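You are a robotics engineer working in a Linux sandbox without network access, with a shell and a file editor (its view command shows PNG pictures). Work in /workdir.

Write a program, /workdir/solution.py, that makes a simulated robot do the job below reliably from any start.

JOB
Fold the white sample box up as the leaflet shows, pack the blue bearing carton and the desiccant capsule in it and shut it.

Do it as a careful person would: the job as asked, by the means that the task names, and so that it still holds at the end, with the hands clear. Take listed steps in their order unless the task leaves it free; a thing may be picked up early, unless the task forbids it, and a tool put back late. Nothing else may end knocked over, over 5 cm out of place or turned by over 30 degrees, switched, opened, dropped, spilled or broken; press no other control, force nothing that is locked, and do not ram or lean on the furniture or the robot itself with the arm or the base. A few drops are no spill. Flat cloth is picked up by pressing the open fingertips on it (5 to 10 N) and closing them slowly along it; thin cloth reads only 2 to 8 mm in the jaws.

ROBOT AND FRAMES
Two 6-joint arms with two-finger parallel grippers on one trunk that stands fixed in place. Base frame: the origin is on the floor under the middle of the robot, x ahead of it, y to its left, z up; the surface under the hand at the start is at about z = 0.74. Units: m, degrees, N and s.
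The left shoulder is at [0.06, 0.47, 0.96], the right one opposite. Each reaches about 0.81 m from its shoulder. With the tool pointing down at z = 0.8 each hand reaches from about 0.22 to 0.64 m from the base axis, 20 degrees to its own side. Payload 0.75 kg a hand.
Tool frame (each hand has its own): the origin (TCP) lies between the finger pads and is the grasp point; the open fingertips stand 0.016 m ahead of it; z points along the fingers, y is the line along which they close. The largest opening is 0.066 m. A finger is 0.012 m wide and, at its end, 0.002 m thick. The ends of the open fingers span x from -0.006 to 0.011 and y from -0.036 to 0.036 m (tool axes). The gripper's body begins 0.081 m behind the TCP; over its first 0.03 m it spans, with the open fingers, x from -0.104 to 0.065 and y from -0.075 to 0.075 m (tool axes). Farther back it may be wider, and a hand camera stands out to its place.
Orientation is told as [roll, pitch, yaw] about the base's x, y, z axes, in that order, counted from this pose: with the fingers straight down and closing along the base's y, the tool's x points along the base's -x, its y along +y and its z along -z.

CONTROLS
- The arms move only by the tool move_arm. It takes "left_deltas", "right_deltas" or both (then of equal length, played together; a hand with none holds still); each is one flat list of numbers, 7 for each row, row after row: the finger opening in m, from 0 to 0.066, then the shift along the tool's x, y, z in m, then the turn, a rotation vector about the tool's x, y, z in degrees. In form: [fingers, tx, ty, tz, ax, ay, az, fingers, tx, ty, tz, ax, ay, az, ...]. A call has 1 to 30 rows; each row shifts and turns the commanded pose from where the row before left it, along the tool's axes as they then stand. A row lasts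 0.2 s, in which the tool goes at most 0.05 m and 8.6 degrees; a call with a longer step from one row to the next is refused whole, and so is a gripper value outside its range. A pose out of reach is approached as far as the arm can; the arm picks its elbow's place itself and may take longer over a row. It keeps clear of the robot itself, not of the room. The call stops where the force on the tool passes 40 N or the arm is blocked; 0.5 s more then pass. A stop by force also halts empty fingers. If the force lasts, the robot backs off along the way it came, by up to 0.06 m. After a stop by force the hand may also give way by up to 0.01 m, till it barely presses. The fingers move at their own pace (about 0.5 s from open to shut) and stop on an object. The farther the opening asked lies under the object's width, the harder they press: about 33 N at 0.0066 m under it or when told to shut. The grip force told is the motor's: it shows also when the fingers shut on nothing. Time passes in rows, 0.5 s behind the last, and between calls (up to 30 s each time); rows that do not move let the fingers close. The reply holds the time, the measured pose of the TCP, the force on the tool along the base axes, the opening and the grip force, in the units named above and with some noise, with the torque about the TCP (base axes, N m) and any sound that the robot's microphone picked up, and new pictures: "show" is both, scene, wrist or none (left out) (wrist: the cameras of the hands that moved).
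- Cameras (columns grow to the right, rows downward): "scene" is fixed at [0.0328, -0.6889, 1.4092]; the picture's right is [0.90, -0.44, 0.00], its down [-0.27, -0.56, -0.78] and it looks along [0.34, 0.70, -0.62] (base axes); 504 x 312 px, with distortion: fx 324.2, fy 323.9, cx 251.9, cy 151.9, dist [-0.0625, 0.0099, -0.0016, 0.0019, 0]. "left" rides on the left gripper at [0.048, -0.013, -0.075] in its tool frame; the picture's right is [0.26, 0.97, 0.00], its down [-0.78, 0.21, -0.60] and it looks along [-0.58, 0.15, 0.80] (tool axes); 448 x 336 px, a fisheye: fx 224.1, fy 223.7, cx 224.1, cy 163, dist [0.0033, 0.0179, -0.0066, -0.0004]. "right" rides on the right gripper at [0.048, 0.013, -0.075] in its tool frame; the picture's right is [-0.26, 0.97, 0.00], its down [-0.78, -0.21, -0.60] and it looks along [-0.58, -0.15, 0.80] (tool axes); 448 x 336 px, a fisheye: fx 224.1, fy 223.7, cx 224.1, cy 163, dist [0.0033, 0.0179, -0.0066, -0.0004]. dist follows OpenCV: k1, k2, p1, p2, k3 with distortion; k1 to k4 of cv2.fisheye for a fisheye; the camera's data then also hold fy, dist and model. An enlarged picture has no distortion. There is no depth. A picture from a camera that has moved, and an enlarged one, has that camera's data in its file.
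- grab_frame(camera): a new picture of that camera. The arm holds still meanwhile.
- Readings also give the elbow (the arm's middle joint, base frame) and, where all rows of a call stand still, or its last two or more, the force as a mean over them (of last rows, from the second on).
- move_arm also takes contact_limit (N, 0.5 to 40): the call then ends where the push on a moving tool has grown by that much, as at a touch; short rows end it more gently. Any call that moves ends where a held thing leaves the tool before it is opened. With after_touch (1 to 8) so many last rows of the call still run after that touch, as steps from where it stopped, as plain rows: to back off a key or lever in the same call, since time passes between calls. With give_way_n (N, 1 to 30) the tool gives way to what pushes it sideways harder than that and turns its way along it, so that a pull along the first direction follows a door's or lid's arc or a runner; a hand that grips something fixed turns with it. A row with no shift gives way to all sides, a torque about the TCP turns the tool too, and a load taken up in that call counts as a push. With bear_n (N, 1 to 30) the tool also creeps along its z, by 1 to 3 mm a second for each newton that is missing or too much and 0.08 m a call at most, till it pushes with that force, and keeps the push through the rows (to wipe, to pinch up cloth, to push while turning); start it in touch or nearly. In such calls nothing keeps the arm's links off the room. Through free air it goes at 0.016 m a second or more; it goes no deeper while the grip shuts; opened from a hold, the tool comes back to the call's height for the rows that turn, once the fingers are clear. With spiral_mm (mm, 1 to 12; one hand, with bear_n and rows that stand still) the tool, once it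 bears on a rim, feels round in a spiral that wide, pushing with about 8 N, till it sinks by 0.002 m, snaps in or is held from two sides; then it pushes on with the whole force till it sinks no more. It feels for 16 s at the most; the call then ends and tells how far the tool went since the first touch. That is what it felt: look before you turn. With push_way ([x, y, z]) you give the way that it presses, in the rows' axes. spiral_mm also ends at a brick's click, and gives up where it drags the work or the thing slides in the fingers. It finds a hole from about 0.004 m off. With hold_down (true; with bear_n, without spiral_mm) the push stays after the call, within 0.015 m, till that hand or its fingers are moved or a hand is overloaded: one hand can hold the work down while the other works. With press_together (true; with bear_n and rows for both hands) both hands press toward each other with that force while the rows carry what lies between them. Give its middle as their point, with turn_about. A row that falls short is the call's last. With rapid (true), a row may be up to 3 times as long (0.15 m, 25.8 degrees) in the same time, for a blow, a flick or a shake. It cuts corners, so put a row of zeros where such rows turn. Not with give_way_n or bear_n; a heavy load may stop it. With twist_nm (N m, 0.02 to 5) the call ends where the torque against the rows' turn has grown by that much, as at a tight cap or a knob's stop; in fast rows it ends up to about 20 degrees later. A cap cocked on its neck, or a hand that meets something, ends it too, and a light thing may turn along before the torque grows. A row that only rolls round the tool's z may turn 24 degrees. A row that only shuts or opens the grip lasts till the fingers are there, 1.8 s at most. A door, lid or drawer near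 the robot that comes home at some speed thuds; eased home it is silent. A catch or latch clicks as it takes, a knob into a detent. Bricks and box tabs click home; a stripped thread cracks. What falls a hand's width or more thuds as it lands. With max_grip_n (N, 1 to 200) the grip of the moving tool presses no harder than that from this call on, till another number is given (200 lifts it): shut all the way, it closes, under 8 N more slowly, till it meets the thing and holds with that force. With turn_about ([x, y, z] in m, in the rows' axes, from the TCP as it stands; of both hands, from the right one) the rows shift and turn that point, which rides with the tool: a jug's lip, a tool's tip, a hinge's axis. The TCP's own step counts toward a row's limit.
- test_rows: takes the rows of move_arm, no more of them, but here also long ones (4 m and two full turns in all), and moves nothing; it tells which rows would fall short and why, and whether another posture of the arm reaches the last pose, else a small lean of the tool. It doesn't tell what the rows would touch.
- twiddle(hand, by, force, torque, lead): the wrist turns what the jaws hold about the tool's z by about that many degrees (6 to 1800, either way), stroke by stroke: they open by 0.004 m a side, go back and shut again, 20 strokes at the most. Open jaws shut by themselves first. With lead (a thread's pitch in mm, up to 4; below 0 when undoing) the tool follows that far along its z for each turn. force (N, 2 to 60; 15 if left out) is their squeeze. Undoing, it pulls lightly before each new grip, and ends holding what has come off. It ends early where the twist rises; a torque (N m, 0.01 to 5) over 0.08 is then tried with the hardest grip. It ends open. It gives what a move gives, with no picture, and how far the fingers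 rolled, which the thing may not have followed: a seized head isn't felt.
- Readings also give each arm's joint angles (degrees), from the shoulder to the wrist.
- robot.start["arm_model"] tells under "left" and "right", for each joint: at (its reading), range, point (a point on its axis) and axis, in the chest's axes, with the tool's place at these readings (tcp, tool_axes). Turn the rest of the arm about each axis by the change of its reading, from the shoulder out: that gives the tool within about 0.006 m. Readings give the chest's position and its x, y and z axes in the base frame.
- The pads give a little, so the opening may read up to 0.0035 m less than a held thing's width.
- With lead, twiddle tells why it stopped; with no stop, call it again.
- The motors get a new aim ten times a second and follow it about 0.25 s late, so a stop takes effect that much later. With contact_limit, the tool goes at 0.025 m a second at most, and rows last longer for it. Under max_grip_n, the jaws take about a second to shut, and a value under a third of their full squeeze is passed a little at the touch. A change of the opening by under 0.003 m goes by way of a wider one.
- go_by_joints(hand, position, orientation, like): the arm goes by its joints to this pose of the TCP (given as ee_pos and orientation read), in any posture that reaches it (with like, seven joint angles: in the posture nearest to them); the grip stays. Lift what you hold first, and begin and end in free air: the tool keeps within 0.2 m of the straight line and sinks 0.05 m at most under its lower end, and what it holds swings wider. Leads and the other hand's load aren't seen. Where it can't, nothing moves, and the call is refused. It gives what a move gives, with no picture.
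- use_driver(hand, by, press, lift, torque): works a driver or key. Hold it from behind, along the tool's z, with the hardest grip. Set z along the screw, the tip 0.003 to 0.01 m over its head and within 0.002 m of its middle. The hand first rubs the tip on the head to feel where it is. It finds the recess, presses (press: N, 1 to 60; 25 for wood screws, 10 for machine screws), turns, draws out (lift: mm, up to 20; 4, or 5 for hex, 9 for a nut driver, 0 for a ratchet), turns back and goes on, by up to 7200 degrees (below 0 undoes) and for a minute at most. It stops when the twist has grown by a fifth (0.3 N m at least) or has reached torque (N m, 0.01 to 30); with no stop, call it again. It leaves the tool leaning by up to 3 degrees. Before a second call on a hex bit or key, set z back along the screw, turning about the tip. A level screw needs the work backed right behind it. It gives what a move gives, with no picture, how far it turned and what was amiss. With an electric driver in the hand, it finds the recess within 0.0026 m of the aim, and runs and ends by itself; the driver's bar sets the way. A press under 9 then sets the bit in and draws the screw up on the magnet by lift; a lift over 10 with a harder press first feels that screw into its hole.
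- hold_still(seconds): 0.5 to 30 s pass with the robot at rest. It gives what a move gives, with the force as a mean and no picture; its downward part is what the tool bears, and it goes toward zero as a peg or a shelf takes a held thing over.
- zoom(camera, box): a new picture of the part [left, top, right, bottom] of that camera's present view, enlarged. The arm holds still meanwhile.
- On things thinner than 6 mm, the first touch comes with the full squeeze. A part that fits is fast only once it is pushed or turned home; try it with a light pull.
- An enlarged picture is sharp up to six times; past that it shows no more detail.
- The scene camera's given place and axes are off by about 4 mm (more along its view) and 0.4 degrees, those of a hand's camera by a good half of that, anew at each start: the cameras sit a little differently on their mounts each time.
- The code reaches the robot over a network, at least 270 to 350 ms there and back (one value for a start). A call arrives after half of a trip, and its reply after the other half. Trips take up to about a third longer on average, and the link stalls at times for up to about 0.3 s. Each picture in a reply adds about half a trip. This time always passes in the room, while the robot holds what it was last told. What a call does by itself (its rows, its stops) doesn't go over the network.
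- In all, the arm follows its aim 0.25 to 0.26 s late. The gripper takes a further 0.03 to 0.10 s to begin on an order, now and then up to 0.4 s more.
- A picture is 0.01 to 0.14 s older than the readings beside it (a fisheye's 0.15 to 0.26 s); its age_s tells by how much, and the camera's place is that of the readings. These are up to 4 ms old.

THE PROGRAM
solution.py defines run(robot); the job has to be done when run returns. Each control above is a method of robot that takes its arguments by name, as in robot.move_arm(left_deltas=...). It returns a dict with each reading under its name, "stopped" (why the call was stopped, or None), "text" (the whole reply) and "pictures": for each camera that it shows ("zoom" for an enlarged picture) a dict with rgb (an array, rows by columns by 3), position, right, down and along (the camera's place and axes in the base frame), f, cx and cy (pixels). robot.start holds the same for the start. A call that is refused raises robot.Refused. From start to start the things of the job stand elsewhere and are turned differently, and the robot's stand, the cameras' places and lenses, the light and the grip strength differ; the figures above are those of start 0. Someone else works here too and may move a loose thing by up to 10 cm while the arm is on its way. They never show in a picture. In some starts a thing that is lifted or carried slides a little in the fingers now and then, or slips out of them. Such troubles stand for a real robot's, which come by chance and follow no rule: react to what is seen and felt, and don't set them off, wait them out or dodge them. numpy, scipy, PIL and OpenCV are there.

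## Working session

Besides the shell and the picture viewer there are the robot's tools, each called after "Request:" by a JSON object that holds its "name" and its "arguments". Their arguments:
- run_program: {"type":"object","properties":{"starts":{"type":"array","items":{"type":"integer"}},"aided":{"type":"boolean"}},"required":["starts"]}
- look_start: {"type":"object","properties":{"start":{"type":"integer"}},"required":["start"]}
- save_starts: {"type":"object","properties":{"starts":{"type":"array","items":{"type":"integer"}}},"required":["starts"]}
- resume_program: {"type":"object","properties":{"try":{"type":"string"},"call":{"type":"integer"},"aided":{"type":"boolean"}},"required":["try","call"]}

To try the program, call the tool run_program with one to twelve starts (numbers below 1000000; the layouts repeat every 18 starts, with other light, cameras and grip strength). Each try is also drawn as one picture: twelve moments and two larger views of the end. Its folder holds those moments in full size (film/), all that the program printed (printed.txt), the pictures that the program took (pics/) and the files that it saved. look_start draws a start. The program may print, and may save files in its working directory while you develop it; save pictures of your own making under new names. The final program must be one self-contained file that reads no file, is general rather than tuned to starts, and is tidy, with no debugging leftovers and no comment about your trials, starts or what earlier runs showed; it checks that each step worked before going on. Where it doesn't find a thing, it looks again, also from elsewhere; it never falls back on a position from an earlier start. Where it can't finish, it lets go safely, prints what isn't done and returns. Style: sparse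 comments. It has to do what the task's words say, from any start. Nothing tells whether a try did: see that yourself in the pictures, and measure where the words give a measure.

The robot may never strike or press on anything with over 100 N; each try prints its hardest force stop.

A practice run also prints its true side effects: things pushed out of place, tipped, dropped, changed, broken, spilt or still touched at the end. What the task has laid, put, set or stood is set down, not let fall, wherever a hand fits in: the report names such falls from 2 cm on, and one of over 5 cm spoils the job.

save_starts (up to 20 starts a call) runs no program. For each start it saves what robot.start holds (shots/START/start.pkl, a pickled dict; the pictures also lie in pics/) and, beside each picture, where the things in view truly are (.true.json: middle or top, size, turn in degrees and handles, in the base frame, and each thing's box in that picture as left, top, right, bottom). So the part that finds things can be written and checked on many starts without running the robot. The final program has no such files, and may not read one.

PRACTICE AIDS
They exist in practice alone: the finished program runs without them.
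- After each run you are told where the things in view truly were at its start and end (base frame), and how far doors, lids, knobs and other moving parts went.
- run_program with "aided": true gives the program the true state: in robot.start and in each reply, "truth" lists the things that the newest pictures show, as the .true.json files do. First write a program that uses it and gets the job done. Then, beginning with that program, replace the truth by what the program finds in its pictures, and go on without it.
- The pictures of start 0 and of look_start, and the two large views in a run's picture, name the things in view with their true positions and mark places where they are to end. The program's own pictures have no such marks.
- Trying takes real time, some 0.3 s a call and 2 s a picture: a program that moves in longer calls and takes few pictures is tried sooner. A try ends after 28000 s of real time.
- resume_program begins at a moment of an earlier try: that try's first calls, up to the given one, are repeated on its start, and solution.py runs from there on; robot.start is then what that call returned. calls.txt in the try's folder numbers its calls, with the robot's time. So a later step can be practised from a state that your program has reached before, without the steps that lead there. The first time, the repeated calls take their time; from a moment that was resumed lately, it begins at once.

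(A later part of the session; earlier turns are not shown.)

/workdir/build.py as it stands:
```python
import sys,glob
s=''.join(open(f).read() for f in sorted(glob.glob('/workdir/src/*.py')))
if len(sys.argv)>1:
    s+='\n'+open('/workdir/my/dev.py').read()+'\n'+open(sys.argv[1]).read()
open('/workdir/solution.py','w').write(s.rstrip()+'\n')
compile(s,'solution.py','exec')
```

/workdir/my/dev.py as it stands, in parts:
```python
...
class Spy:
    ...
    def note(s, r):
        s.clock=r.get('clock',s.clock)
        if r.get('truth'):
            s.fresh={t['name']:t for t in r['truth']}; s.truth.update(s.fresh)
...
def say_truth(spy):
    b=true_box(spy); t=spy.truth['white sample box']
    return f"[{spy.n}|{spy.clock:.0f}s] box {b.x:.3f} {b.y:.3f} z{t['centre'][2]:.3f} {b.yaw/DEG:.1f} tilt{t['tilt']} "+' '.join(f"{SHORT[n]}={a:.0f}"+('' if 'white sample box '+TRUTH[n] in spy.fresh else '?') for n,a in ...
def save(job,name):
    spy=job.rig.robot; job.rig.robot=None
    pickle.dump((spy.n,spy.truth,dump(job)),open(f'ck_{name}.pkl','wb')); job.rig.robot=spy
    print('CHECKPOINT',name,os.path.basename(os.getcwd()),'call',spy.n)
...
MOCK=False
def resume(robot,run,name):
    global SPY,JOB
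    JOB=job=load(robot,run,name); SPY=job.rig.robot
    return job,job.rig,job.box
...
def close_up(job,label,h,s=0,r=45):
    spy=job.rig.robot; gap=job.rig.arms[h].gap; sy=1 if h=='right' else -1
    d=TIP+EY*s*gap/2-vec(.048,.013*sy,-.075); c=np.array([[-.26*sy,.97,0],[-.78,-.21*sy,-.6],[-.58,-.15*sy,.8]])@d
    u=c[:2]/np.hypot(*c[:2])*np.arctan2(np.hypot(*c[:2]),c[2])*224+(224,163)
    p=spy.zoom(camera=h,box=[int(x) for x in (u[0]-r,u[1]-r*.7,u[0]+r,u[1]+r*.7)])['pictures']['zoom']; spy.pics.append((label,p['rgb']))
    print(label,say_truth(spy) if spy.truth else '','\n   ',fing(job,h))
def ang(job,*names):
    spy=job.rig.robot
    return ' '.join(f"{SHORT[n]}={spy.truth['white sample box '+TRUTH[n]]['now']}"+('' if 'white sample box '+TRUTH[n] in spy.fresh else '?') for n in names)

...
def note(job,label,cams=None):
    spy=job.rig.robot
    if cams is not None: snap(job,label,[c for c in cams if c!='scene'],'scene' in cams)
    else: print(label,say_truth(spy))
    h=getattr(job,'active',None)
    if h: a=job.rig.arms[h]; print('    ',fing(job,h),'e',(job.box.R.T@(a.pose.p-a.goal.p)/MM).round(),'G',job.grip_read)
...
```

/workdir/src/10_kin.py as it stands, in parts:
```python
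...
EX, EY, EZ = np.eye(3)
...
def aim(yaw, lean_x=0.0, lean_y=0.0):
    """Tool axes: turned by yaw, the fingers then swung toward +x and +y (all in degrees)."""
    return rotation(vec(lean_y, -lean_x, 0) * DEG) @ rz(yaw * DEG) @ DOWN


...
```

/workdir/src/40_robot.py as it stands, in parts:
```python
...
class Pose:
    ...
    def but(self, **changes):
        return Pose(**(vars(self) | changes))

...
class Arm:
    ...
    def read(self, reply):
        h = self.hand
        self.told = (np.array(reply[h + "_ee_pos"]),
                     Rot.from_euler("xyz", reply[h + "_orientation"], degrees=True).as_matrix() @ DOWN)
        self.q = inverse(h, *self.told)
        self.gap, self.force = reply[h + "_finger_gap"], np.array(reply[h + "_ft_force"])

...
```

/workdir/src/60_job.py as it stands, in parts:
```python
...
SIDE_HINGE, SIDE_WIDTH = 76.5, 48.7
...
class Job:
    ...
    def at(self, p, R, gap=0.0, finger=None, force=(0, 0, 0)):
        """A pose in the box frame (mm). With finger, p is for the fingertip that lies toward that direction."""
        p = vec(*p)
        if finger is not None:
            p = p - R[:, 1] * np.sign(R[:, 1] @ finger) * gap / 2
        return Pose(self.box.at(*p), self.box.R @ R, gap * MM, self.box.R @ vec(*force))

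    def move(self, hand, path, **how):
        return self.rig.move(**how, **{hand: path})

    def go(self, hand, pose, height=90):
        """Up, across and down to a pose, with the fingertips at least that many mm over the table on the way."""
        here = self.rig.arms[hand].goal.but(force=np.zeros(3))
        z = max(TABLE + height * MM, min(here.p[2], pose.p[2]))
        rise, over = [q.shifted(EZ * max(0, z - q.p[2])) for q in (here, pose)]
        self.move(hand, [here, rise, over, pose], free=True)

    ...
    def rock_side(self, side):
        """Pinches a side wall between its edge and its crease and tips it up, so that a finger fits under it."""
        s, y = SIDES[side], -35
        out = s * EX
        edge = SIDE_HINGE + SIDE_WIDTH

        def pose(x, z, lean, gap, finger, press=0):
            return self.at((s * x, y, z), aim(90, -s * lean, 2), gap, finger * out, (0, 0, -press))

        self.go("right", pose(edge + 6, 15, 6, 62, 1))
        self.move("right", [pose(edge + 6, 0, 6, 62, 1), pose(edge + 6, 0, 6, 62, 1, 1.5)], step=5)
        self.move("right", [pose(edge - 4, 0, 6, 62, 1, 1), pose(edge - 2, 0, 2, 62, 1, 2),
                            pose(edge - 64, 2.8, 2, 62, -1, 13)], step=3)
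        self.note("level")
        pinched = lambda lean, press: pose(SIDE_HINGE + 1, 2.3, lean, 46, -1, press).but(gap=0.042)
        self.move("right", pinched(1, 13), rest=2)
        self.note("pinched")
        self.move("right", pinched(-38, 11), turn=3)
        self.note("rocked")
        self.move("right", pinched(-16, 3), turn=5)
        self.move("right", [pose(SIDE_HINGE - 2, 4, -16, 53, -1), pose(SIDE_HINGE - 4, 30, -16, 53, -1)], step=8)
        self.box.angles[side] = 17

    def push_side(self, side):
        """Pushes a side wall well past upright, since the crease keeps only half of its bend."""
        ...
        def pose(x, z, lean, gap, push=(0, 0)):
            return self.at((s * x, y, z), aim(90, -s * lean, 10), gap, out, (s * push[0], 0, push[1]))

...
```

Request:
{"name": "run_program", "arguments": {"starts": [3], "aided": true}}

```text
start 3: the program ran to its end; ended at 102 s after 46 calls; force stops 0; side effects: sample box is still touched; picture: runs/023_start3/film.png
truly, at the start (base frame, m): white sample box middle [0.365, -0.04, 0.741], turned -171.0 degrees; blue bearing carton middle [0.42, 0.308, 0.75], turned -102.0 degrees; white sample box inside top [0.365, -0.042, 0.743], turned -171.0 degrees; desiccant capsule middle [0.245, 0.352, 0.75], turned 86.0 degrees; white sample box right side middle [0.265, -0.056, 0.741], turned to -0.0 degrees (shut 90.0, open 0.0); white sample box front wall middle [0.347, 0.065, 0.741], turned to -0.0 degrees (shut 90.0, open 0.0); white sample box left side middle [0.464, -0.023, 0.741], turned to -0.0 degrees (shut 90.0, open 0.0); white sample box wall top middle [0.343, 0.092, 0.741], turned to -0.0 degrees (shut 90.0, open 0.0); white sample box back wall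 middle [0.382, -0.145, 0.741], turned to -0.0 degrees (shut 90.0, open 0.0); white sample box right front ear middle [0.247, 0.05, 0.741], turned to -0.0 degrees (shut 90.0, open 0.0); white sample box right back ear middle [0.282, -0.161, 0.741], turned to 0.0 degrees (shut 90.0, open 0.0); white sample box inner wall middle [0.338, 0.12, 0.741], turned to 0.0 degrees (shut 90.0, open 0.0); white sample box left front ear middle [0.447, 0.083, 0.741], turned to -0.0 degrees (shut 90.0, open 0.0); white sample box left back ear middle [0.482, -0.128, 0.741], turned to 0.0 degrees (shut 90.0, open 0.0); white sample box lid middle [0.399, -0.244, 0.741], turned to 0.0 degrees (shut 90.0, open 0.0); white sample box right lid wing middle [0.309, -0.262, 0.741], turned to 0.0 degrees (shut 90.0, open 0.0)
truly, at the end (base frame, m): white sample box middle [0.343, -0.052, 0.741], turned -177.0 degrees; blue bearing carton middle [0.42, 0.308, 0.75], turned -102.0 degrees; white sample box inside top [0.344, -0.054, 0.743], turned -177.0 degrees; desiccant capsule middle [0.245, 0.352, 0.75], turned 86.0 degrees; white sample box front wall middle [0.339, 0.054, 0.742], turned to 0.2 degrees (shut 90.0, open 0.0); white sample box wall top middle [0.338, 0.082, 0.742], turned to 0.3 degrees (shut 90.0, open 0.0); white sample box left side middle [0.445, -0.048, 0.741], turned to 0.0 degrees (shut 90.0, open 0.0); white sample box left back ear middle [0.449, -0.153, 0.742], turned to 0.3 degrees (shut 90.0, open 0.0); white sample box inner wall middle [0.336, 0.109, 0.742], turned to -0.0 degrees (shut 90.0, open 0.0); white sample box left front ear middle [0.44, 0.06, 0.742], turned to 0.2 degrees (shut 90.0, open 0.0); white sample box right side middle [0.242,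 -0.057, 0.742], turned to 0.1 degrees (shut 90.0, open 0.0); white sample box right front ear middle [0.238, 0.051, 0.742], turned to 0.0 degrees (shut 90.0, open 0.0); white sample box back wall middle [0.348, -0.158, 0.741], turned to 0.0 degrees (shut 90.0, open 0.0); white sample box right back ear middle [0.247, -0.162, 0.742], turned to 0.1 degrees (shut 90.0, open 0.0); white sample box left lid wing middle [0.443, -0.258, 0.742], turned to 0.1 degrees (shut 90.0, open 0.0); white sample box lid middle [0.353, -0.259, 0.741], turned to -0.0 degrees (shut 90.0, open 0.0)
truly, parts that move: white sample box right side turns from 90 (shut) to 0 (open) degrees: -0 at the start, -0 to 0.1 on the way, 0.1 at the end; white sample box front wall turns from 90 (shut) to 0 (open) degrees: -0 at the start, -0.1 to 0.3 on the way, 0.2 at the end; white sample box left side turns from 90 (shut) to 0 (open) degrees: -0 at the start, -0 to 0.7 on the way, 0 at the end; white sample box wall top turns from 90 (shut) to 0 (open) degrees: -0 at the start, -0 to 0.4 on the way, 0.3 at the end; white sample box back wall turns from 90 (shut) to 0 (open) degrees: -0 at the start, -0.1 to 0.3 on the way, 0 at the end; white sample box right front ear turns from 90 (shut) to 0 (open) degrees: -0 at the start, -0 to -0 on the way, 0 at the end; white sample box right back ear turns from 90 (shut) to 0 (open) degrees: 0 at the start, 0 to 0.1 on the way, 0.1 at the end; white sample box inner wall turns from 90 (shut) to 0 (open) degrees: 0 at the start, 0 to 0 on the way, -0 at the end
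0.2 0.1 0.8 0.8 1.3 1.4 0.0 1.0 1.4 0.6 2.2 
off 0.006100234664454585 0.002257082845914214 0.8351339781700904 10
CHECKPOINT cal 023_start3 call 22
dragged [30|63s] box 0.352 -0.051 z0.742 2.9 tilt0 
     l+[-46.5 351.8 201.4] -[-46.8 285.8 202.1] lean[-0.3 -0.6] g66.0 F[ 8. -6.  0.] e [-2. -1.  2.] G 0.1
CHECKPOINT drag 023_start3 call 30
level [33|72s] box 0.352 -0.051 z0.741 2.9 tilt0 
     r+[ 64.3 -36.6   2.2] -[126.  -36.9   0.6] lean[-1.5  1.8] g61.7 F[ 6.  4. 10.] e [ 3. -2. -0.] G 0.0
pinched [34|74s] box 0.345 -0.053 z0.741 3.4 tilt0 
     r+[ 74.1 -37.6   2. ] -[119.3 -37.7   0.7] lean[-1.7  0.9] g45.2 F[-6. -4. 24.] e [-4. -3. -1.] G 8.4
rocked [35|78s] box 0.345 -0.052 z0.741 3.4 tilt0 
     r+[ 74.5 -37.5   3.7] -[107.6 -39.5  27.7] lean[36.1  1.8] g40.9 F[ 4.  4. 11.] e [-5. -3. -1.] G 0.0
free [38|81s] box 0.345 -0.051 z0.741 4.0 tilt0 
     r+[ 71.6 -36.3  25.9] -[122.4 -36.8  40.4] lean[15.9  1.8] g52.9 F[11. 11. -6.] e [-1. -1. -4.] G 0.0
CHECKPOINT rock 023_start3 call 38
under [42|92s] box 0.345 -0.051 z0.741 3.5 tilt0 
     r+[ 63.  -35.6   9.6] -[125.6 -35.2   0.6] lean[-8.2 10.3] g63.2 F[23. 13. -6.] e [ 2. -0. -2.] G 3.8
lifted [43|95s] box 0.343 -0.052 z0.741 2.5 tilt0 
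     r+[ 29.5 -26.   35.9] -[ 89.6 -23.9  20.3] lean[-14.7   9.8] g62.2 F[ 6.  5. -6.] e [-19.  11.  -4.] G 0.2
over [44|98s] box 0.343 -0.052 z0.741 2.5 tilt0 
     r+[  9.9 -34.4  26.7] -[ 38.8 -33.6  18.2] lean[-16.4   9. ] g30.1 F[15. 11. -7.] e [-10.   1.  -8.] G 0.0
done [46|102s] box 0.343 -0.052 z0.741 2.5 tilt0 
     r+[ 79.3 -37.4  66.6] -[108.9 -37.3  61.1] lean[-10.4   9.4] g30.1 F[10.  7. -6.] e [-1. -2. -9.] G 0.2
CHECKPOINT far 023_start3 call 46
```

View /workdir/runs/023_start3/film.png

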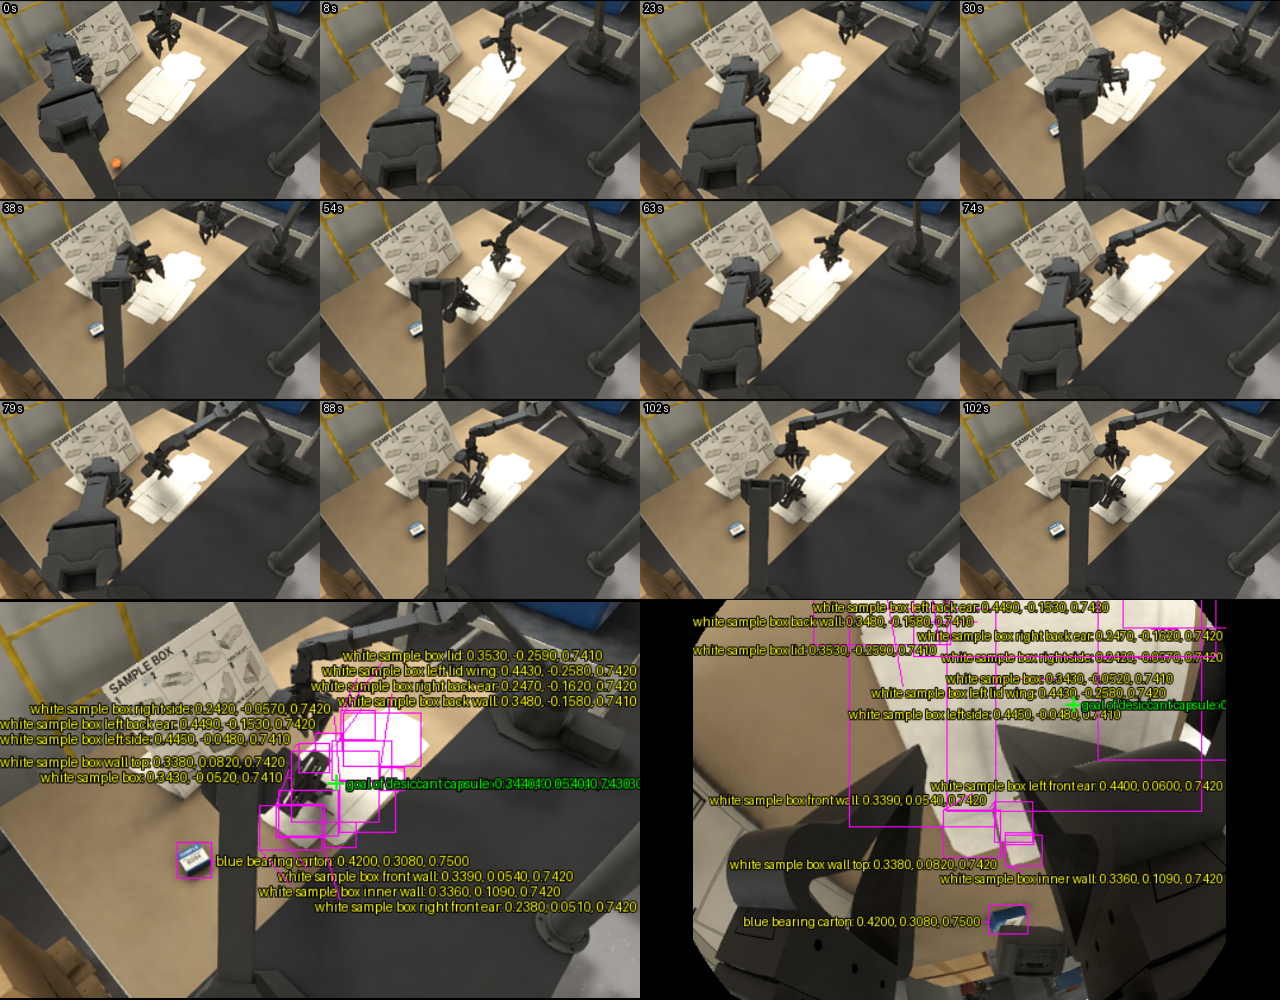

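```bash
cd /workdir; cat runs/020*/printed.txt | tail -30; cat runs/020*/calls.txt | tail -12 | cut -c1-300; ls runs/020*; cat my/e3.py; cat my/e2.py
```

```text
1.8 18.0 r+[-121.7  -10.9   -0.1] -[-68.3 -10.1   1.5] lean[1.7 1.2] g53.4 F[-3. -5. 20.] [0.0, -0.59, 0.11]
8.0 26.4 r+[-120.6  -10.3    4.8] -[-74.6  -9.5   1.5] lean[-4.1  1. ] g46.2 F[-11. -10.  21.] [0.16, -0.84, 0.04]
11.8 26.0 r+[-120.2  -10.3    8.2] -[-74.5  -9.4   1.8] lean[-8.   0.6] g46.2 F[-12. -12.  21.] [0.11, -0.84, -0.05]
14.5 25.9 r+[-119.4  -10.    10.6] -[-74.2  -9.1   2.1] lean[-10.6   0.3] g46.0 F[-13. -11.  21.] [0.1, -0.86, -0.07]
16.1 25.9 r+[-119.1  -10.1   11.8] -[-74.2  -9.2   2. ] lean[-12.2   0.3] g46.0 F[-12. -11.  21.] [0.15, -0.84, -0.09]
18.1 25.4 r+[-118.5   -9.8   13.5] -[-73.9  -8.9   2.3] lean[-14.1   0.3] g46.0 F[-12. -11.  22.] [0.01, -0.82, -0.08]
20.0 25.4 r+[-118.1   -9.8   15. ] -[-73.9  -8.8   2.2] lean[-16.1   0.3] g46.0 F[-13. -11.  22.] [0.02, -0.87, -0.08]
22.0 26.0 r+[-117.6   -9.8   16.6] -[-73.8  -8.8   2.3] lean[-18.  -0.] g46.1 F[-13. -12.  20.] [0.1, -0.82, -0.12]
23.9 26.2 r+[-116.6   -9.8   18.2] -[-73.3  -8.8   2.5] lean[-19.9  -0.2] g46.1 F[-15. -12.  22.] [0.1, -0.78, -0.14]
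26.8 25.4 r+[-115.7   -9.8   20.5] -[-73.2  -8.8   2.6] lean[-22.8  -0.6] g46.1 F[-15. -11.  23.] [0.06, -0.74, -0.17]
29.6 25.5 r+[-114.4   -9.6   22.5] -[-73.   -8.5   2.7] lean[-25.6  -1.2] g46.0 F[-16. -14.  24.] [0.15, -0.71, -0.19]
32.4 25.4 r+[-112.9   -9.7   24.7] -[-72.5  -8.6   2.9] lean[-28.3  -1.2] g46.0 F[-17. -12.  24.] [0.13, -0.68, -0.13]
35.9 25.4 r+[-111.1   -9.4   27.1] -[-72.   -8.3   2.8] lean[-31.8  -1.7] g46.0 F[-18. -14.  24.] [0.09, -0.61, -0.13]
39.6 25.4 r+[-109.    -9.4   29.5] -[-71.9  -8.3   3. ] lean[-35.5  -1.7] g45.6 F[-18. -13.  25.] [0.14, -0.62, -0.04]
CHECKPOINT rock 020_start10 call 50
Traceback (most recent call last):
  File "solution.py", line 636, in run
    try: experiment(robot)
         ~~~~~~~~~~^^^^^^^
  File "solution.py", line 666, in experiment
    rig.move(step=2,rest=3,right=finger(box.at(-60,-10,2.8),rig.right.goal.R,.066,-1,[0,0,-6])); say('open')
    ~~~~~~~~^^^^^^^^^^^^^^^^^^^^^^^^^^^^^^^^^^^^^^^^^^^^^^^^^^^^^^^^^^^^^^^^^^^^^^^^^^^^^^^^^^^
  File "solution.py", line 541, in move
    raise Trouble(reply["stopped"])
<run_path>.Trouble: stopped in row 1 (right hand): the force on the tool passed its limit at 40 N (the readings are from after the stop); the commanded pose is now the measured one

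40 70.7 s move_arm
41 71.9 s move_arm
42 73.2 s move_arm
43 74.4 s move_arm
44 75.7 s move_arm
45 77.0 s move_arm
46 78.2 s move_arm
47 79.4 s move_arm
48 80.7 s move_arm
49 82.1 s move_arm
50 83.6 s move_arm
51 84.6 s move_arm
calls.txt
ck_rock.pkl
film
film.png
printed.txt
solution.py
import re
def probe(job,h,poses):
    a=job.rig.arms[h]; p0,R0=a.commanded; rows=[]
    for p,R in poses:
        rows+=[0.06,*(R0.T@(p-p0)),*rotvec(R0.T@R)/DEG]; p0,R0=p,R
    return job.rig.robot.r.test_rows(**{h+'_deltas':[float(v) for v in rows]})['text']
def experiment(robot):
    job,rig,box=resume(robot,'008','hold'); out=[]
    for yaw,lx,ly,z in [(90,0,0,.756),(90,8,15,.756),(90,0,0,.80),(90,0,0,.84),(0,0,0,.756),(180,0,0,.756),(90,-25,0,.756),(90,25,0,.756),(45,0,0,.756)]:
        R=aim(yaw,lx,ly); poses=[(vec(0.36,-0.2,0.9),R)]+[(vec(0.345-0.006*i,-0.2,z),R) for i in range(29)]
        t=probe(job,'right',poses); out.append((poses,t)); print(yaw,lx,ly,z,t[:210])
    for yaw,lx,ly,z in [(90,0,0,.756),(0,0,20,.756),(0,0,35,.756)]:
        R=aim(yaw,lx,ly); poses=[(vec(0.36,-0.2,0.9),R)]+[(vec(0.345,-0.2+0.006*i,z),R) for i in range(29)]
        t=probe(job,'right',poses); out.append((poses,t)); print(yaw,lx,ly,z,t[:210])
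    pickle.dump((out,rig.left.q),open('probe.pkl','wb'))
def experiment(robot):
    job,rig,box=resume(robot,'021','rest')
    def f(x,z,lean,F=(0,0,0)): return finger(box.at(x,-30,z),box.R@aim(90,lean,15),0.0,1,box.R@vec(*F))
    def arc(a,r,F=0,lean=28): return f(-76.5-r*np.cos(a*DEG)-1.4*np.sin(a*DEG),1.4+r*np.sin(a*DEG)-1.4*np.cos(a*DEG),lean,(F*np.sin(a*DEG),0,F*np.cos(a*DEG)))
    def say(l): print(l,ang(job,'near'),fing(job,'right').split(' -[')[0],'e',(box.R.T@(rig.right.pose.p-rig.right.goal.p)/MM).round(1),np.round(true_box(rig.robot).x,3))
    rig.move(step=8,right=[arc(35,36).shifted([-.02,0,.04]).but(gap=.04),arc(35,36).shifted([-.02,0,.04]),arc(45,36)])
    up=lambda a:[arc(b,36,3) for b in range(60,a+1,15)]
    def back(a): rig.move(step=8,turn=7,right=[arc(b,36,0) for b in range(a-15,44,-15)]); say('back')
    for k in range(2):
        rig.move(step=8,right=up(120)); say('120'); back(120)
    rig.move(step=8,right=up(120)); say('120'); rig.robot.hold_still(seconds=25); say('held'); back(120)
    for a in (150,165,180):
        rig.move(step=8,right=up(a)); say(a); back(a)
    rig.move(step=8,right=up(180)+[arc(180,36,10)]); say('hard'); snap(job,'flat',['left']); back(180)
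    snap(job,'rest',['left'])
    save(job,'rest')
```

```bash
cd /workdir; for r in 017 018 019 020; do echo "== $r"; awk '/^def experiment/,0' runs/$r*/solution.py | cut -c1-260; cat runs/$r*/printed.txt | head -24 | cut -c1-200; done
```

```text
== 017
def experiment(robot):
    job,rig,box=resume(robot,'016','pinch')
    def f(x,z,lean,g,s,F=(0,0,0)): return finger(box.at(x+2.7,-10,z),box.R@aim(90,lean,2),g*MM,s,box.R@vec(*F))
    def say(l): close_up(job,l,'right',0,r=130); print('    grip',rig.robot.last.get('right_gripper_force'))
    rig.move(grip=8,rest=2,right=f(-63.7,2.8,2,61.5,-1,(0,0,-12)).but(gap=0)); say('squeeze')
    for lean,g in ((-6,61.3),(-14,61),(-22,60.5),(-32,59.5),(-42,58.5)):
        rig.move(step=2,turn=2,right=f(-63.7,2.8,lean,g,-1,(0,0,-12)).but(gap=0)); say(f'l{lean}')
    save(job,'rock')
    rig.move(step=2,rest=3,right=finger(box.at(-60,-10,2.8),rig.right.goal.R,.066,-1,[0,0,-6])); say('open')
squeeze [38|66s] box 0.420 -0.074 z0.741 0.5 tilt0  
    r+[-122.6  -10.8   -0.5] -[-61.1 -10.5   1.5] lean[1.8 1.5] g61.5 F[-5. -8. 17.]
    grip None
l-6 [40|68s] box 0.420 -0.073 z0.741 0.5 tilt0 near=10 
    r+[-122.3  -10.8    7.3] -[-61.1 -10.4   1.6] lean[-5.3  1.4] g61.5 F[-8. -8. 19.]
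    grip None
l-14 [42|71s] box 0.420 -0.073 z0.741 0.5 tilt0 near=19 
    r+[-120.5  -10.6   15.4] -[-61.1 -10.2   1.8] lean[-12.9   0.9] g60.9 F[-10.  -9.  21.]
    grip None
l-22 [44|73s] box 0.417 -0.075 z0.742 0.6 tilt0 near=4 
    r+[-100.8  -11.9   16. ] -[-62.7 -10.9   2.3] lean[-19.8   0.7] g40.5 F[-5. -4. 15.]
    grip None
l-32 [46|75s] box 0.404 -0.080 z0.741 1.1 tilt0 near=4 
    r+[-79.6 -19.8   2.3] -[-79.3 -19.8   2.2] lean[-29.6  -1.2] g0.3 F[-11.  -9.   8.]
    grip None
l-42 [48|78s] box 0.404 -0.080 z0.741 1.1 tilt0 near=4 
    r+[-79.5 -19.9   2.8] -[-79.3 -19.9   2.6] lean[-39.   -2.1] g0.3 F[-17. -13.  12.]
    grip None
CHECKPOINT rock 017_start10 call 48
open [50|80s] box 0.424 -0.073 z0.741 0.0 tilt0 near=4 
    r+[-108.7  -11.1   44.4] -[-60.4 -11.6   2.8] lean[-40.7  -0.1] g63.7 F[11. 10. 10.]
    grip None
== 018
def experiment(robot):
    job,rig,box=resume(robot,'016','pinch')
    def f(x,z,lean,g,s,F=(0,0,0)): return finger(box.at(x+2.7,-10,z),box.R@aim(90,lean,2),g*MM,s,box.R@vec(*F))
    def say(l): close_up(job,l,'right',0,r=130); print('    ',((inverse('right',*rig.right.commanded)-rig.right.q)/DEG).round(1))
    rig.move(grip=16,rest=2,right=f(-63.7,2.8,2,61.5,-1,(0,0,-13)).but(gap=0)); say('squeeze')
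    for lean,g in ((-14,61),(-22,60.5),(-32,59.5),(-42,58.5)):
        rig.move(step=2,turn=2,right=f(-63.7,2.8,lean,g,-1,(0,0,-12)).but(gap=0)); say(f'l{lean}')
        if rig.right.gap<0.04: return
    save(job,'rock')
    rig.move(step=2,rest=3,right=finger(box.at(-60,-10,2.8),rig.right.goal.R,.066,-1,[0,0,-6])); say('open')
squeeze [38|66s] box 0.420 -0.074 z0.741 0.5 tilt0  
    r+[-122.6  -10.8   -0.5] -[-61.1 -10.5   1.6] lean[1.9 1.5] g61.5 F[-3. -3. 18.]
     [ 0.1  1.9  0.9  0.6 -0.   0.3]
l-14 [40|70s] box 0.419 -0.074 z0.741 0.6 tilt0 near=3 
    r+[-120.   -10.5   15.3] -[-64.1  -9.7   2.1] lean[-13.3   0.8] g57.4 F[-11. -10.  21.]
     [-0.7  1.9  0.6 -0.4 -0.6 -0.5]
l-22 [42|72s] box 0.402 -0.081 z0.741 1.5 tilt0 near=3 
    r+[-82.6 -18.4   2.1] -[-82.6 -18.4   2.1] lean[-20.5  -0.1] g0.0 F[-2. -3.  9.]
     [ 0.1  1.   0.4 -0.2  0.   0. ]
== 019
def experiment(robot):
    job,rig,box=resume(robot,'016','pinch')
    def f(x,z,lean,g,s,F=(0,0,0)): return finger(box.at(x+2.7,-10,z),box.R@aim(90,lean,2),g*MM,s,box.R@vec(*F))
    def say(l): print(rig.robot.last.get('right_gripper_force'),end=' '); close_up(job,l,'right',1,r=35); print('    ',rig.robot.fresh['white sample box right side']['now'])
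    rig.move(grip=12,rest=2,right=f(-63.7,2.8,2,61.5,-1,(0,0,-13)).but(gap=0)); say('squeeze')
    for lean,g,rest in ((-8,61.3,0),(-8,61.3,15),(-8,61.3,15),(-35,59,0)):
        rig.move(step=5,turn=5,rest=rest,right=f(-63.7,2.8,lean,g,-1,(0,0,-12)).but(gap=0)); say(f'l{lean}')
        if rig.right.gap<0.04: return
    save(job,'rock')
    rig.move(step=2,rest=3,right=finger(box.at(-60,-10,2.8),rig.right.goal.R,.066,-1,[0,0,-6])); say('open')
9.8 squeeze [38|66s] box 0.420 -0.074 z0.741 0.5 tilt0  
    r+[-122.6  -10.8   -0.5] -[-61.1 -10.5   1.6] lean[1.9 1.5] g61.6 F[-3. -3. 18.]
     0.7
9.9 l-8 [40|69s] box 0.420 -0.073 z0.741 0.5 tilt0 near=12 
    r+[-121.6  -10.7    9.6] -[-61.2 -10.3   1.7] lean[-7.5  1. ] g60.9 F[ -9. -10.  20.]
     12.5
9.3 l-8 [42|73s] box 0.420 -0.073 z0.741 0.5 tilt0 near=13 
    r+[-121.5  -10.6    9.8] -[-61.2 -10.2   1.7] lean[-7.7  0.9] g60.9 F[-3. -2. 20.]
     12.7
9.8 l-8 [44|78s] box 0.420 -0.073 z0.741 0.5 tilt0 near=13 
    r+[-121.3  -10.4    9.9] -[-61.1 -10.    1.7] lean[-7.8  1.2] g60.7 F[ 1.  3. 19.]
     12.8
0.1 l-35 [46|81s] box 0.410 -0.080 z0.742 1.1 tilt0 near=2 
    r+[-82.2 -17.    9.8] -[-70.7 -16.9   2.6] lean[-32.1  -0.6] g13.6 F[-6. -3. 10.]
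     2.4
== 020
def experiment(robot):
    job,rig,box=resume(robot,'016','pinch')
    def f(x,z,lean,g,s,F=(0,0,0)): return finger(box.at(x+2.7,-10,z),box.R@aim(90,lean,2),g*MM,s,box.R@vec(*F))
    def say(l):
        t=rig.robot.fresh['white sample box right side']; print(t['now'],rig.robot.last.get('right_gripper_force'),fing(job,'right'),rig.robot.last['right_torque'])
    rig.move(grip=28,rest=2,right=f(-63.7,2.8,2,61.5,-1,(0,0,-14)).but(gap=0)); say('squeeze')
    for lean in (-4,-8,-11,-13,-15,-17,-19,-21,-24,-27,-30,-34,-38):
        rig.move(step=2,turn=1.5,right=f(-63.7,2.8,lean,61+lean/20,-1,(0,0,-12)).but(gap=0)); say(f'l{lean}')
        if rig.right.gap<0.045: return
    save(job,'rock')
    rig.move(step=2,rest=3,right=finger(box.at(-60,-10,2.8),rig.right.goal.R,.066,-1,[0,0,-6])); say('open')
1.8 18.0 r+[-121.7  -10.9   -0.1] -[-68.3 -10.1   1.5] lean[1.7 1.2] g53.4 F[-3. -5. 20.] [0.0, -0.59, 0.11]
8.0 26.4 r+[-120.6  -10.3    4.8] -[-74.6  -9.5   1.5] lean[-4.1  1. ] g46.2 F[-11. -10.  21.] [0.16, -0.84, 0.04]
11.8 26.0 r+[-120.2  -10.3    8.2] -[-74.5  -9.4   1.8] lean[-8.   0.6] g46.2 F[-12. -12.  21.] [0.11, -0.84, -0.05]
14.5 25.9 r+[-119.4  -10.    10.6] -[-74.2  -9.1   2.1] lean[-10.6   0.3] g46.0 F[-13. -11.  21.] [0.1, -0.86, -0.07]
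16.1 25.9 r+[-119.1  -10.1   11.8] -[-74.2  -9.2   2. ] lean[-12.2   0.3] g46.0 F[-12. -11.  21.] [0.15, -0.84, -0.09]
18.1 25.4 r+[-118.5   -9.8   13.5] -[-73.9  -8.9   2.3] lean[-14.1   0.3] g46.0 F[-12. -11.  22.] [0.01, -0.82, -0.08]
20.0 25.4 r+[-118.1   -9.8   15. ] -[-73.9  -8.8   2.2] lean[-16.1   0.3] g46.0 F[-13. -11.  22.] [0.02, -0.87, -0.08]
22.0 26.0 r+[-117.6   -9.8   16.6] -[-73.8  -8.8   2.3] lean[-18.  -0.] g46.1 F[-13. -12.  20.] [0.1, -0.82, -0.12]
23.9 26.2 r+[-116.6   -9.8   18.2] -[-73.3  -8.8   2.5] lean[-19.9  -0.2] g46.1 F[-15. -12.  22.] [0.1, -0.78, -0.14]
26.8 25.4 r+[-115.7   -9.8   20.5] -[-73.2  -8.8   2.6] lean[-22.8  -0.6] g46.1 F[-15. -11.  23.] [0.06, -0.74, -0.17]
29.6 25.5 r+[-114.4   -9.6   22.5] -[-73.   -8.5   2.7] lean[-25.6  -1.2] g46.0 F[-16. -14.  24.] [0.15, -0.71, -0.19]
32.4 25.4 r+[-112.9   -9.7   24.7] -[-72.5  -8.6   2.9] lean[-28.3  -1.2] g46.0 F[-17. -12.  24.] [0.13, -0.68, -0.13]
35.9 25.4 r+[-111.1   -9.4   27.1] -[-72.   -8.3   2.8] lean[-31.8  -1.7] g46.0 F[-18. -14.  24.] [0.09, -0.61, -0.13]
39.6 25.4 r+[-109.    -9.4   29.5] -[-71.9  -8.3   3. ] lean[-35.5  -1.7] g45.6 F[-18. -13.  25.] [0.14, -0.62, -0.04]
CHECKPOINT rock 020_start10 call 50
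Traceback (most recent call last):
  File "solution.py", line 636, in run
    try: experiment(robot)
         ~~~~~~~~~~^^^^^^^
  File "solution.py", line 666, in experiment
    rig.move(step=2,rest=3,right=finger(box.at(-60,-10,2.8),rig.right.goal.R,.066,-1,[0,0,-6])); say('open')
    ~~~~~~~~^^^^^^^^^^^^^^^^^^^^^^^^^^^^^^^^^^^^^^^^^^^^^^^^^^^^^^^^^^^^^^^^^^^^^^^^^^^^^^^^^^^
  File "solution.py", line 541, in move
    raise Trouble(reply["stopped"])
```

```bash
cd /workdir; python3 - <<'E'
import re
s=open('src/60_job.py').read()
a=s.index('        self.go("right", pose(edge + 6, 15, 6, 62, 1))'); b=s.index('        self.box.angles[side] = 17')
s=s[:a]+'''        self.go("right", pose(edge + 6, 15, 6, 54, 1))
        self.move("right", [pose(edge + 6, 0, 6, 54, 1), pose(edge + 6, 0, 6, 54, 1, 1.5)], step=5)
        self.move("right", [pose(edge - 5, 0, 6, 54, 1, 1), pose(edge - 3, 0, 2, 54, 1, 2),
                            pose(edge - 56, 2.8, 2, 54, -1, 13)], step=3)
        self.note("level")
        pinched = lambda x, lean, width, press: pose(x, 2.8, lean, width, -1, press).but(gap=0.034)
        self.move("right", pinched(edge - 55, 2, 54, 13), rest=2, grip=11)
        self.note("pinched")
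        self.move("right", pinched(edge - 55, -10, 54, 13), turn=3)
        self.note("hooked")
        self.move("right", pinched(SIDE_HINGE - 1, -13, 47, 13), turn=1, grip=28)
        self.note("caught")
        self.move("right", pinched(SIDE_HINGE - 1, -38, 47, 11), turn=3)
        self.note("rocked")
        self.move("right", pinched(SIDE_HINGE - 1, -16, 47, 3), turn=5)
        self.move("right", [pose(SIDE_HINGE - 2, 4, -16, 53, -1), pose(SIDE_HINGE - 4, 30, -16, 53, -1)], step=8, grip=200)
'''+s[b:]
open('src/60_job.py','w').write(s)
d=open('my/dev.py').read()
d=d.replace("    else: print(label,say_truth(spy))\n","    else:\n        if not MOCK: spy.peek()\n        print(label,say_truth(spy))\n")
open('my/dev.py','w').write(d)
E
grep -n "truth" runs/023*/printed.txt | head -2; cat > my/e2.py <<'E'
def experiment(robot):
    job,rig,box=resume(robot,'023','drag')
    job.rock_side('far'); job.note('free',['right']); job.look()
    save(job,'rock')
    if box.angles['far']<8: return
    job.push_side('far'); job.note('done',['scene']); job.look()
    save(job,'far')
E
sed -i 's/        if not MOCK: spy.peek()\n//' my/dev.py; python3 - <<'E'
d=open('/workdir/my/dev.py').read()
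d=d.replace("        if not MOCK: spy.peek()\n","")
open('/workdir/my/dev.py','w').write(d)
E
python3 build.py my/e2.py
```

```text
(no output)
```

Request:
{"name": "resume_program", "arguments": {"try": "023_start3", "call": 30, "aided": true}}

```text
start 3: the program ran to its end; ended at 84 s after 10 calls; force stops 0; side effects: none; picture: runs/024_start3/film.png
truly, at the start (base frame, m): white sample box middle [0.365, -0.04, 0.741], turned -171.0 degrees; blue bearing carton middle [0.42, 0.308, 0.75], turned -102.0 degrees; white sample box inside top [0.365, -0.042, 0.743], turned -171.0 degrees; desiccant capsule middle [0.245, 0.352, 0.75], turned 86.0 degrees; white sample box right side middle [0.265, -0.056, 0.741], turned to -0.0 degrees (shut 90.0, open 0.0); white sample box front wall middle [0.347, 0.065, 0.741], turned to -0.0 degrees (shut 90.0, open 0.0); white sample box left side middle [0.464, -0.023, 0.741], turned to -0.0 degrees (shut 90.0, open 0.0); white sample box wall top middle [0.343, 0.092, 0.741], turned to -0.0 degrees (shut 90.0, open 0.0); white sample box back wall middle [0.382, -0.145, 0.741], turned to -0.0 degrees (shut 90.0, open 0.0); white sample box right front ear middle [0.247, 0.05, 0.741], turned to -0.0 degrees (shut 90.0, open 0.0); white sample box right back ear middle [0.282, -0.161, 0.741], turned to 0.0 degrees (shut 90.0, open 0.0); white sample box inner wall middle [0.338, 0.12, 0.741], turned to 0.0 degrees (shut 90.0, open 0.0); white sample box left front ear middle [0.447, 0.083, 0.741], turned to -0.0 degrees (shut 90.0, open 0.0); white sample box left back ear middle [0.482, -0.128, 0.741], turned to 0.0 degrees (shut 90.0, open 0.0); white sample box lid middle [0.399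, -0.244, 0.741], turned to 0.0 degrees (shut 90.0, open 0.0); white sample box right lid wing middle [0.309, -0.262, 0.741], turned to 0.0 degrees (shut 90.0, open 0.0)
truly, at the end (base frame, m): white sample box middle [0.353, -0.049, 0.741], turned -176.0 degrees; blue bearing carton middle [0.42, 0.308, 0.75], turned -102.0 degrees; white sample box inside top [0.353, -0.051, 0.743], turned -176.0 degrees; desiccant capsule middle [0.245, 0.352, 0.75], turned 86.0 degrees; white sample box left side middle [0.454, -0.043, 0.742], turned to 1.2 degrees (shut 90.0, open 0.0); white sample box left back ear middle [0.461, -0.148, 0.742], turned to 0.1 degrees (shut 90.0, open 0.0); white sample box back wall middle [0.36, -0.155, 0.741], turned to 0.0 degrees (shut 90.0, open 0.0); white sample box left front ear middle [0.448, 0.064, 0.742], turned to 0.0 degrees (shut 90.0, open 0.0); white sample box front wall middle [0.347, 0.057, 0.742], turned to 0.2 degrees (shut 90.0, open 0.0); white sample box left lid wing middle [0.457, -0.253, 0.742], turned to 0.1 degrees (shut 90.0, open 0.0); white sample box wall top middle [0.345, 0.085, 0.742], turned to 0.4 degrees (shut 90.0, open 0.0); white sample box lid middle [0.366, -0.256, 0.741], turned to -0.0 degrees (shut 90.0, open 0.0); white sample box right side middle [0.252, -0.055, 0.742], turned to 0.0 degrees (shut 90.0, open 0.0); white sample box right back ear middle [0.259, -0.161, 0.742], turned to 0.0 degrees (shut 90.0, open 0.0); white sample box inner wall middle [0.343, 0.112, 0.742], turned to -0.0 degrees (shut 90.0, open 0.0); white sample box right front ear middle [0.246, 0.052, 0.742], turned to 0.0 degrees (shut 90.0, open 0.0)
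truly, parts that move: white sample box right side turns from 90 (shut) to 0 (open) degrees: -0 at the start, -0 to -0 on the way, 0 at the end; white sample box front wall turns from 90 (shut) to 0 (open) degrees: -0 at the start, -0.1 to 0.2 on the way, 0.2 at the end; white sample box left side turns from 90 (shut) to 0 (open) degrees: -0 at the start, -0 to 1.2 on the way, 1.2 at the end; white sample box wall top turns from 90 (shut) to 0 (open) degrees: -0 at the start, -0 to 0.4 on the way, 0.4 at the end; white sample box back wall turns from 90 (shut) to 0 (open) degrees: -0 at the start, -0.1 to 0.1 on the way, 0 at the end; white sample box right front ear turns from 90 (shut) to 0 (open) degrees: -0 at the start, -0 to -0 on the way, 0 at the end; white sample box right back ear turns from 90 (shut) to 0 (open) degrees: 0 at the start, 0 to 0 on the way, 0 at the end; white sample box inner wall turns from 90 (shut) to 0 (open) degrees: 0 at the start, 0 to 0 on the way, -0 at the end
level [33|72s] box 0.351 -0.052 z0.741 2.9 tilt0 
     r+[ 70.6 -36.3   2.2] -[124.3 -36.5   0.8] lean[-1.6  1.5] g53.8 F[-3. -1. 10.] e [ 1. -1. -0.] G 0.0
pinched [34|74s] box 0.351 -0.052 z0.741 2.9 tilt0 
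     r+[ 70.7 -36.3   2.2] -[124.3 -36.4   0.6] lean[-1.7  1.3] g53.7 F[-9. -7. 17.] e [ 0. -1. -0.] G 9.2
hooked [35|76s] box 0.352 -0.051 z0.741 2.9 tilt0 far=1
     r+[ 72.4 -36.2   2.7] -[105.9 -36.4   7.9] lean[8.7 1.9] g33.9 F[ 5.  5. 13.] e [-8. -1. -2.] G 0.3
caught [36|77s] box 0.352 -0.051 z0.741 2.9 tilt0 far=1
     r+[ 72.4 -36.2   2.8] -[105.6 -36.4   9.5] lean[11.3  1.6] g33.9 F[ 4.  3. 15.] e [-9. -1. -2.] G 0.7
rocked [37|80s] box 0.352 -0.051 z0.741 2.9 tilt0 far=1
     r+[ 72.4 -36.    3.7] -[ 99.1 -37.4  23. ] lean[36.   1.8] g33.0 F[ 2.  3. 10.] e [-8. -1. -4.] G 0.1
free [40|83s] box 0.353 -0.049 z0.741 3.5 tilt0 far=1
     r+[ 71.3 -35.6  24.7] -[122.5 -35.8  39.2] lean[15.8  1.8] g53.2 F[11.  9. -7.] e [-1. -1. -5.] G 0.1
CHECKPOINT rock 024_start3 call 40
```

```bash
cd /workdir; cat > my/e2.py <<'E'
def experiment(robot):
    job,rig,box=resume(robot,'023','drag'); s=1; y=-35; out=EX; edge=125.2
    def pose(x, z, lean, gap, finger, press=0): return job.at((s * x, y, z), aim(90, -s * lean, 2), gap, finger * out, (0, 0, -press))
    job.go("right", pose(edge + 6, 15, 6, 54, 1))
    job.move("right", [pose(edge + 6, 0, 6, 54, 1), pose(edge + 6, 0, 6, 54, 1, 1.5)], step=5)
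    job.move("right", [pose(edge - 5, 0, 6, 54, 1, 1), pose(edge - 3, 0, 2, 54, 1, 2), pose(edge - 56, 2.8, 2, 54, -1, 13)], step=3)
    pinched = lambda x, lean, width, press: pose(x, 2.8, lean, width, -1, press).but(gap=0.034)
    job.move("right", pinched(edge - 55, 2, 54, 13), rest=2, grip=11)
    save(job,'pinch')
    for lean in (2,0,-1.5,-3,-4.5,-6,-8,-10):
        job.move("right", pinched(edge - 55, lean, 54, 13), turn=3); close_up(job,f'l{lean}','right',-1,r=25); print(job.grip_read,ang(job,'far'))
        if rig.right.gap<0.04: break
E
python3 build.py my/e2.py
```

```text
(no output)
```

Request:
{"name": "resume_program", "arguments": {"try": "023_start3", "call": 30, "aided": true}}

```text
start 3: the program ran to its end; ended at 80 s after 12 calls; force stops 0; side effects: sample box is still touched; picture: runs/025_start3/film.png
truly, at the start (base frame, m): white sample box middle [0.365, -0.04, 0.741], turned -171.0 degrees; blue bearing carton middle [0.42, 0.308, 0.75], turned -102.0 degrees; white sample box inside top [0.365, -0.042, 0.743], turned -171.0 degrees; desiccant capsule middle [0.245, 0.352, 0.75], turned 86.0 degrees; white sample box right side middle [0.265, -0.056, 0.741], turned to -0.0 degrees (shut 90.0, open 0.0); white sample box front wall middle [0.347, 0.065, 0.741], turned to -0.0 degrees (shut 90.0, open 0.0); white sample box left side middle [0.464, -0.023, 0.741], turned to -0.0 degrees (shut 90.0, open 0.0); white sample box wall top middle [0.343, 0.092, 0.741], turned to -0.0 degrees (shut 90.0, open 0.0); white sample box back wall middle [0.382, -0.145, 0.741], turned to -0.0 degrees (shut 90.0, open 0.0); white sample box right front ear middle [0.247, 0.05, 0.741], turned to -0.0 degrees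 (shut 90.0, open 0.0); white sample box right back ear middle [0.282, -0.161, 0.741], turned to 0.0 degrees (shut 90.0, open 0.0); white sample box inner wall middle [0.338, 0.12, 0.741], turned to 0.0 degrees (shut 90.0, open 0.0); white sample box left front ear middle [0.447, 0.083, 0.741], turned to -0.0 degrees (shut 90.0, open 0.0); white sample box left back ear middle [0.482, -0.128, 0.741], turned to 0.0 degrees (shut 90.0, open 0.0); white sample box lid middle [0.399, -0.244, 0.741], turned to 0.0 degrees (shut 90.0, open 0.0); white sample box right lid wing middle [0.309, -0.262, 0.741], turned to 0.0 degrees (shut 90.0, open 0.0)
truly, at the end (base frame, m): white sample box middle [0.354, -0.051, 0.741], turned -177.0 degrees; blue bearing carton middle [0.42, 0.308, 0.75], turned -102.0 degrees; white sample box inside top [0.354, -0.052, 0.743], turned -177.0 degrees; desiccant capsule middle [0.245, 0.352, 0.75], turned 86.0 degrees; white sample box left side middle [0.455, -0.045, 0.742], turned to 0.9 degrees (shut 90.0, open 0.0); white sample box left back ear middle [0.46, -0.151, 0.742], turned to 0.1 degrees (shut 90.0, open 0.0); white sample box back wall middle [0.36, -0.157, 0.741], turned to 0.1 degrees (shut 90.0, open 0.0); white sample box left front ear middle [0.448, 0.062, 0.742], turned to 0.0 degrees (shut 90.0, open 0.0); white sample box front wall middle [0.348, 0.055, 0.742], turned to 0.2 degrees (shut 90.0, open 0.0); white sample box left lid wing middle [0.456, -0.256, 0.742], turned to 0.1 degrees (shut 90.0, open 0.0); white sample box wall top middle [0.346, 0.083, 0.742], turned to 0.4 degrees (shut 90.0, open 0.0); white sample box right side middle [0.253, -0.056, 0.742], turned to 0.0 degrees (shut 90.0, open 0.0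); white sample box lid middle [0.365, -0.258, 0.742], turned to -0.1 degrees (shut 90.0, open 0.0); white sample box right back ear middle [0.259, -0.162, 0.742], turned to 0.0 degrees (shut 90.0, open 0.0); white sample box inner wall middle [0.345, 0.111, 0.742], turned to -0.0 degrees (shut 90.0, open 0.0); white sample box right front ear middle [0.247, 0.051, 0.742], turned to 0.0 degrees (shut 90.0, open 0.0)
truly, parts that move: white sample box right side turns from 90 (shut) to 0 (open) degrees: -0 at the start, -0 to -0 on the way, 0 at the end; white sample box front wall turns from 90 (shut) to 0 (open) degrees: -0 at the start, -0 to 0.2 on the way, 0.2 at the end; white sample box left side turns from 90 (shut) to 0 (open) degrees: -0 at the start, -0 to 2.2 on the way, 0.9 at the end; white sample box wall top turns from 90 (shut) to 0 (open) degrees: -0 at the start, -0 to 0.4 on the way, 0.4 at the end; white sample box back wall turns from 90 (shut) to 0 (open) degrees: -0 at the start, -0 to 0.1 on the way, 0.1 at the end; white sample box right front ear turns from 90 (shut) to 0 (open) degrees: -0 at the start, -0 to -0 on the way, 0 at the end; white sample box right back ear turns from 90 (shut) to 0 (open) degrees: 0 at the start, 0 to 0 on the way, 0 at the end; white sample box inner wall turns from 90 (shut) to 0 (open) degrees: 0 at the start, 0 to 0 on the way, -0 at the end
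CHECKPOINT pinch 025_start3 call 34
l2 [36|74s] box 0.351 -0.052 z0.741 2.9 tilt0  
    r+[ 70.7 -36.3   2.2] -[124.3 -36.4   0.6] lean[-1.7  1.3] g53.6 F[-9. -7. 18.]
9.2 far=0.1
l0 [38|76s] box 0.351 -0.052 z0.741 2.9 tilt0 far=2 
    r+[ 70.9 -36.4   2.3] -[124.1 -36.6   2.2] lean[-0.1  1.7] g53.2 F[11.  9. 12.]
9.2 far=1.9
l-1.5 [40|78s] box 0.351 -0.052 z0.741 2.9 tilt0  
    r+[ 70.9 -36.6   2.5] -[124.1 -37.    4. ] lean[1.7 1.7] g53.2 F[11.  9. 13.]
9.3 far=0.9
l-3 [42|79s] box 0.354 -0.051 z0.741 3.4 tilt0  
    r+[ 74.1 -35.1   2.3] -[108.8 -35.    3.8] lean[2.3 1.5] g34.8 F[ 4.  5. 17.]
1.9 far=0.9
```

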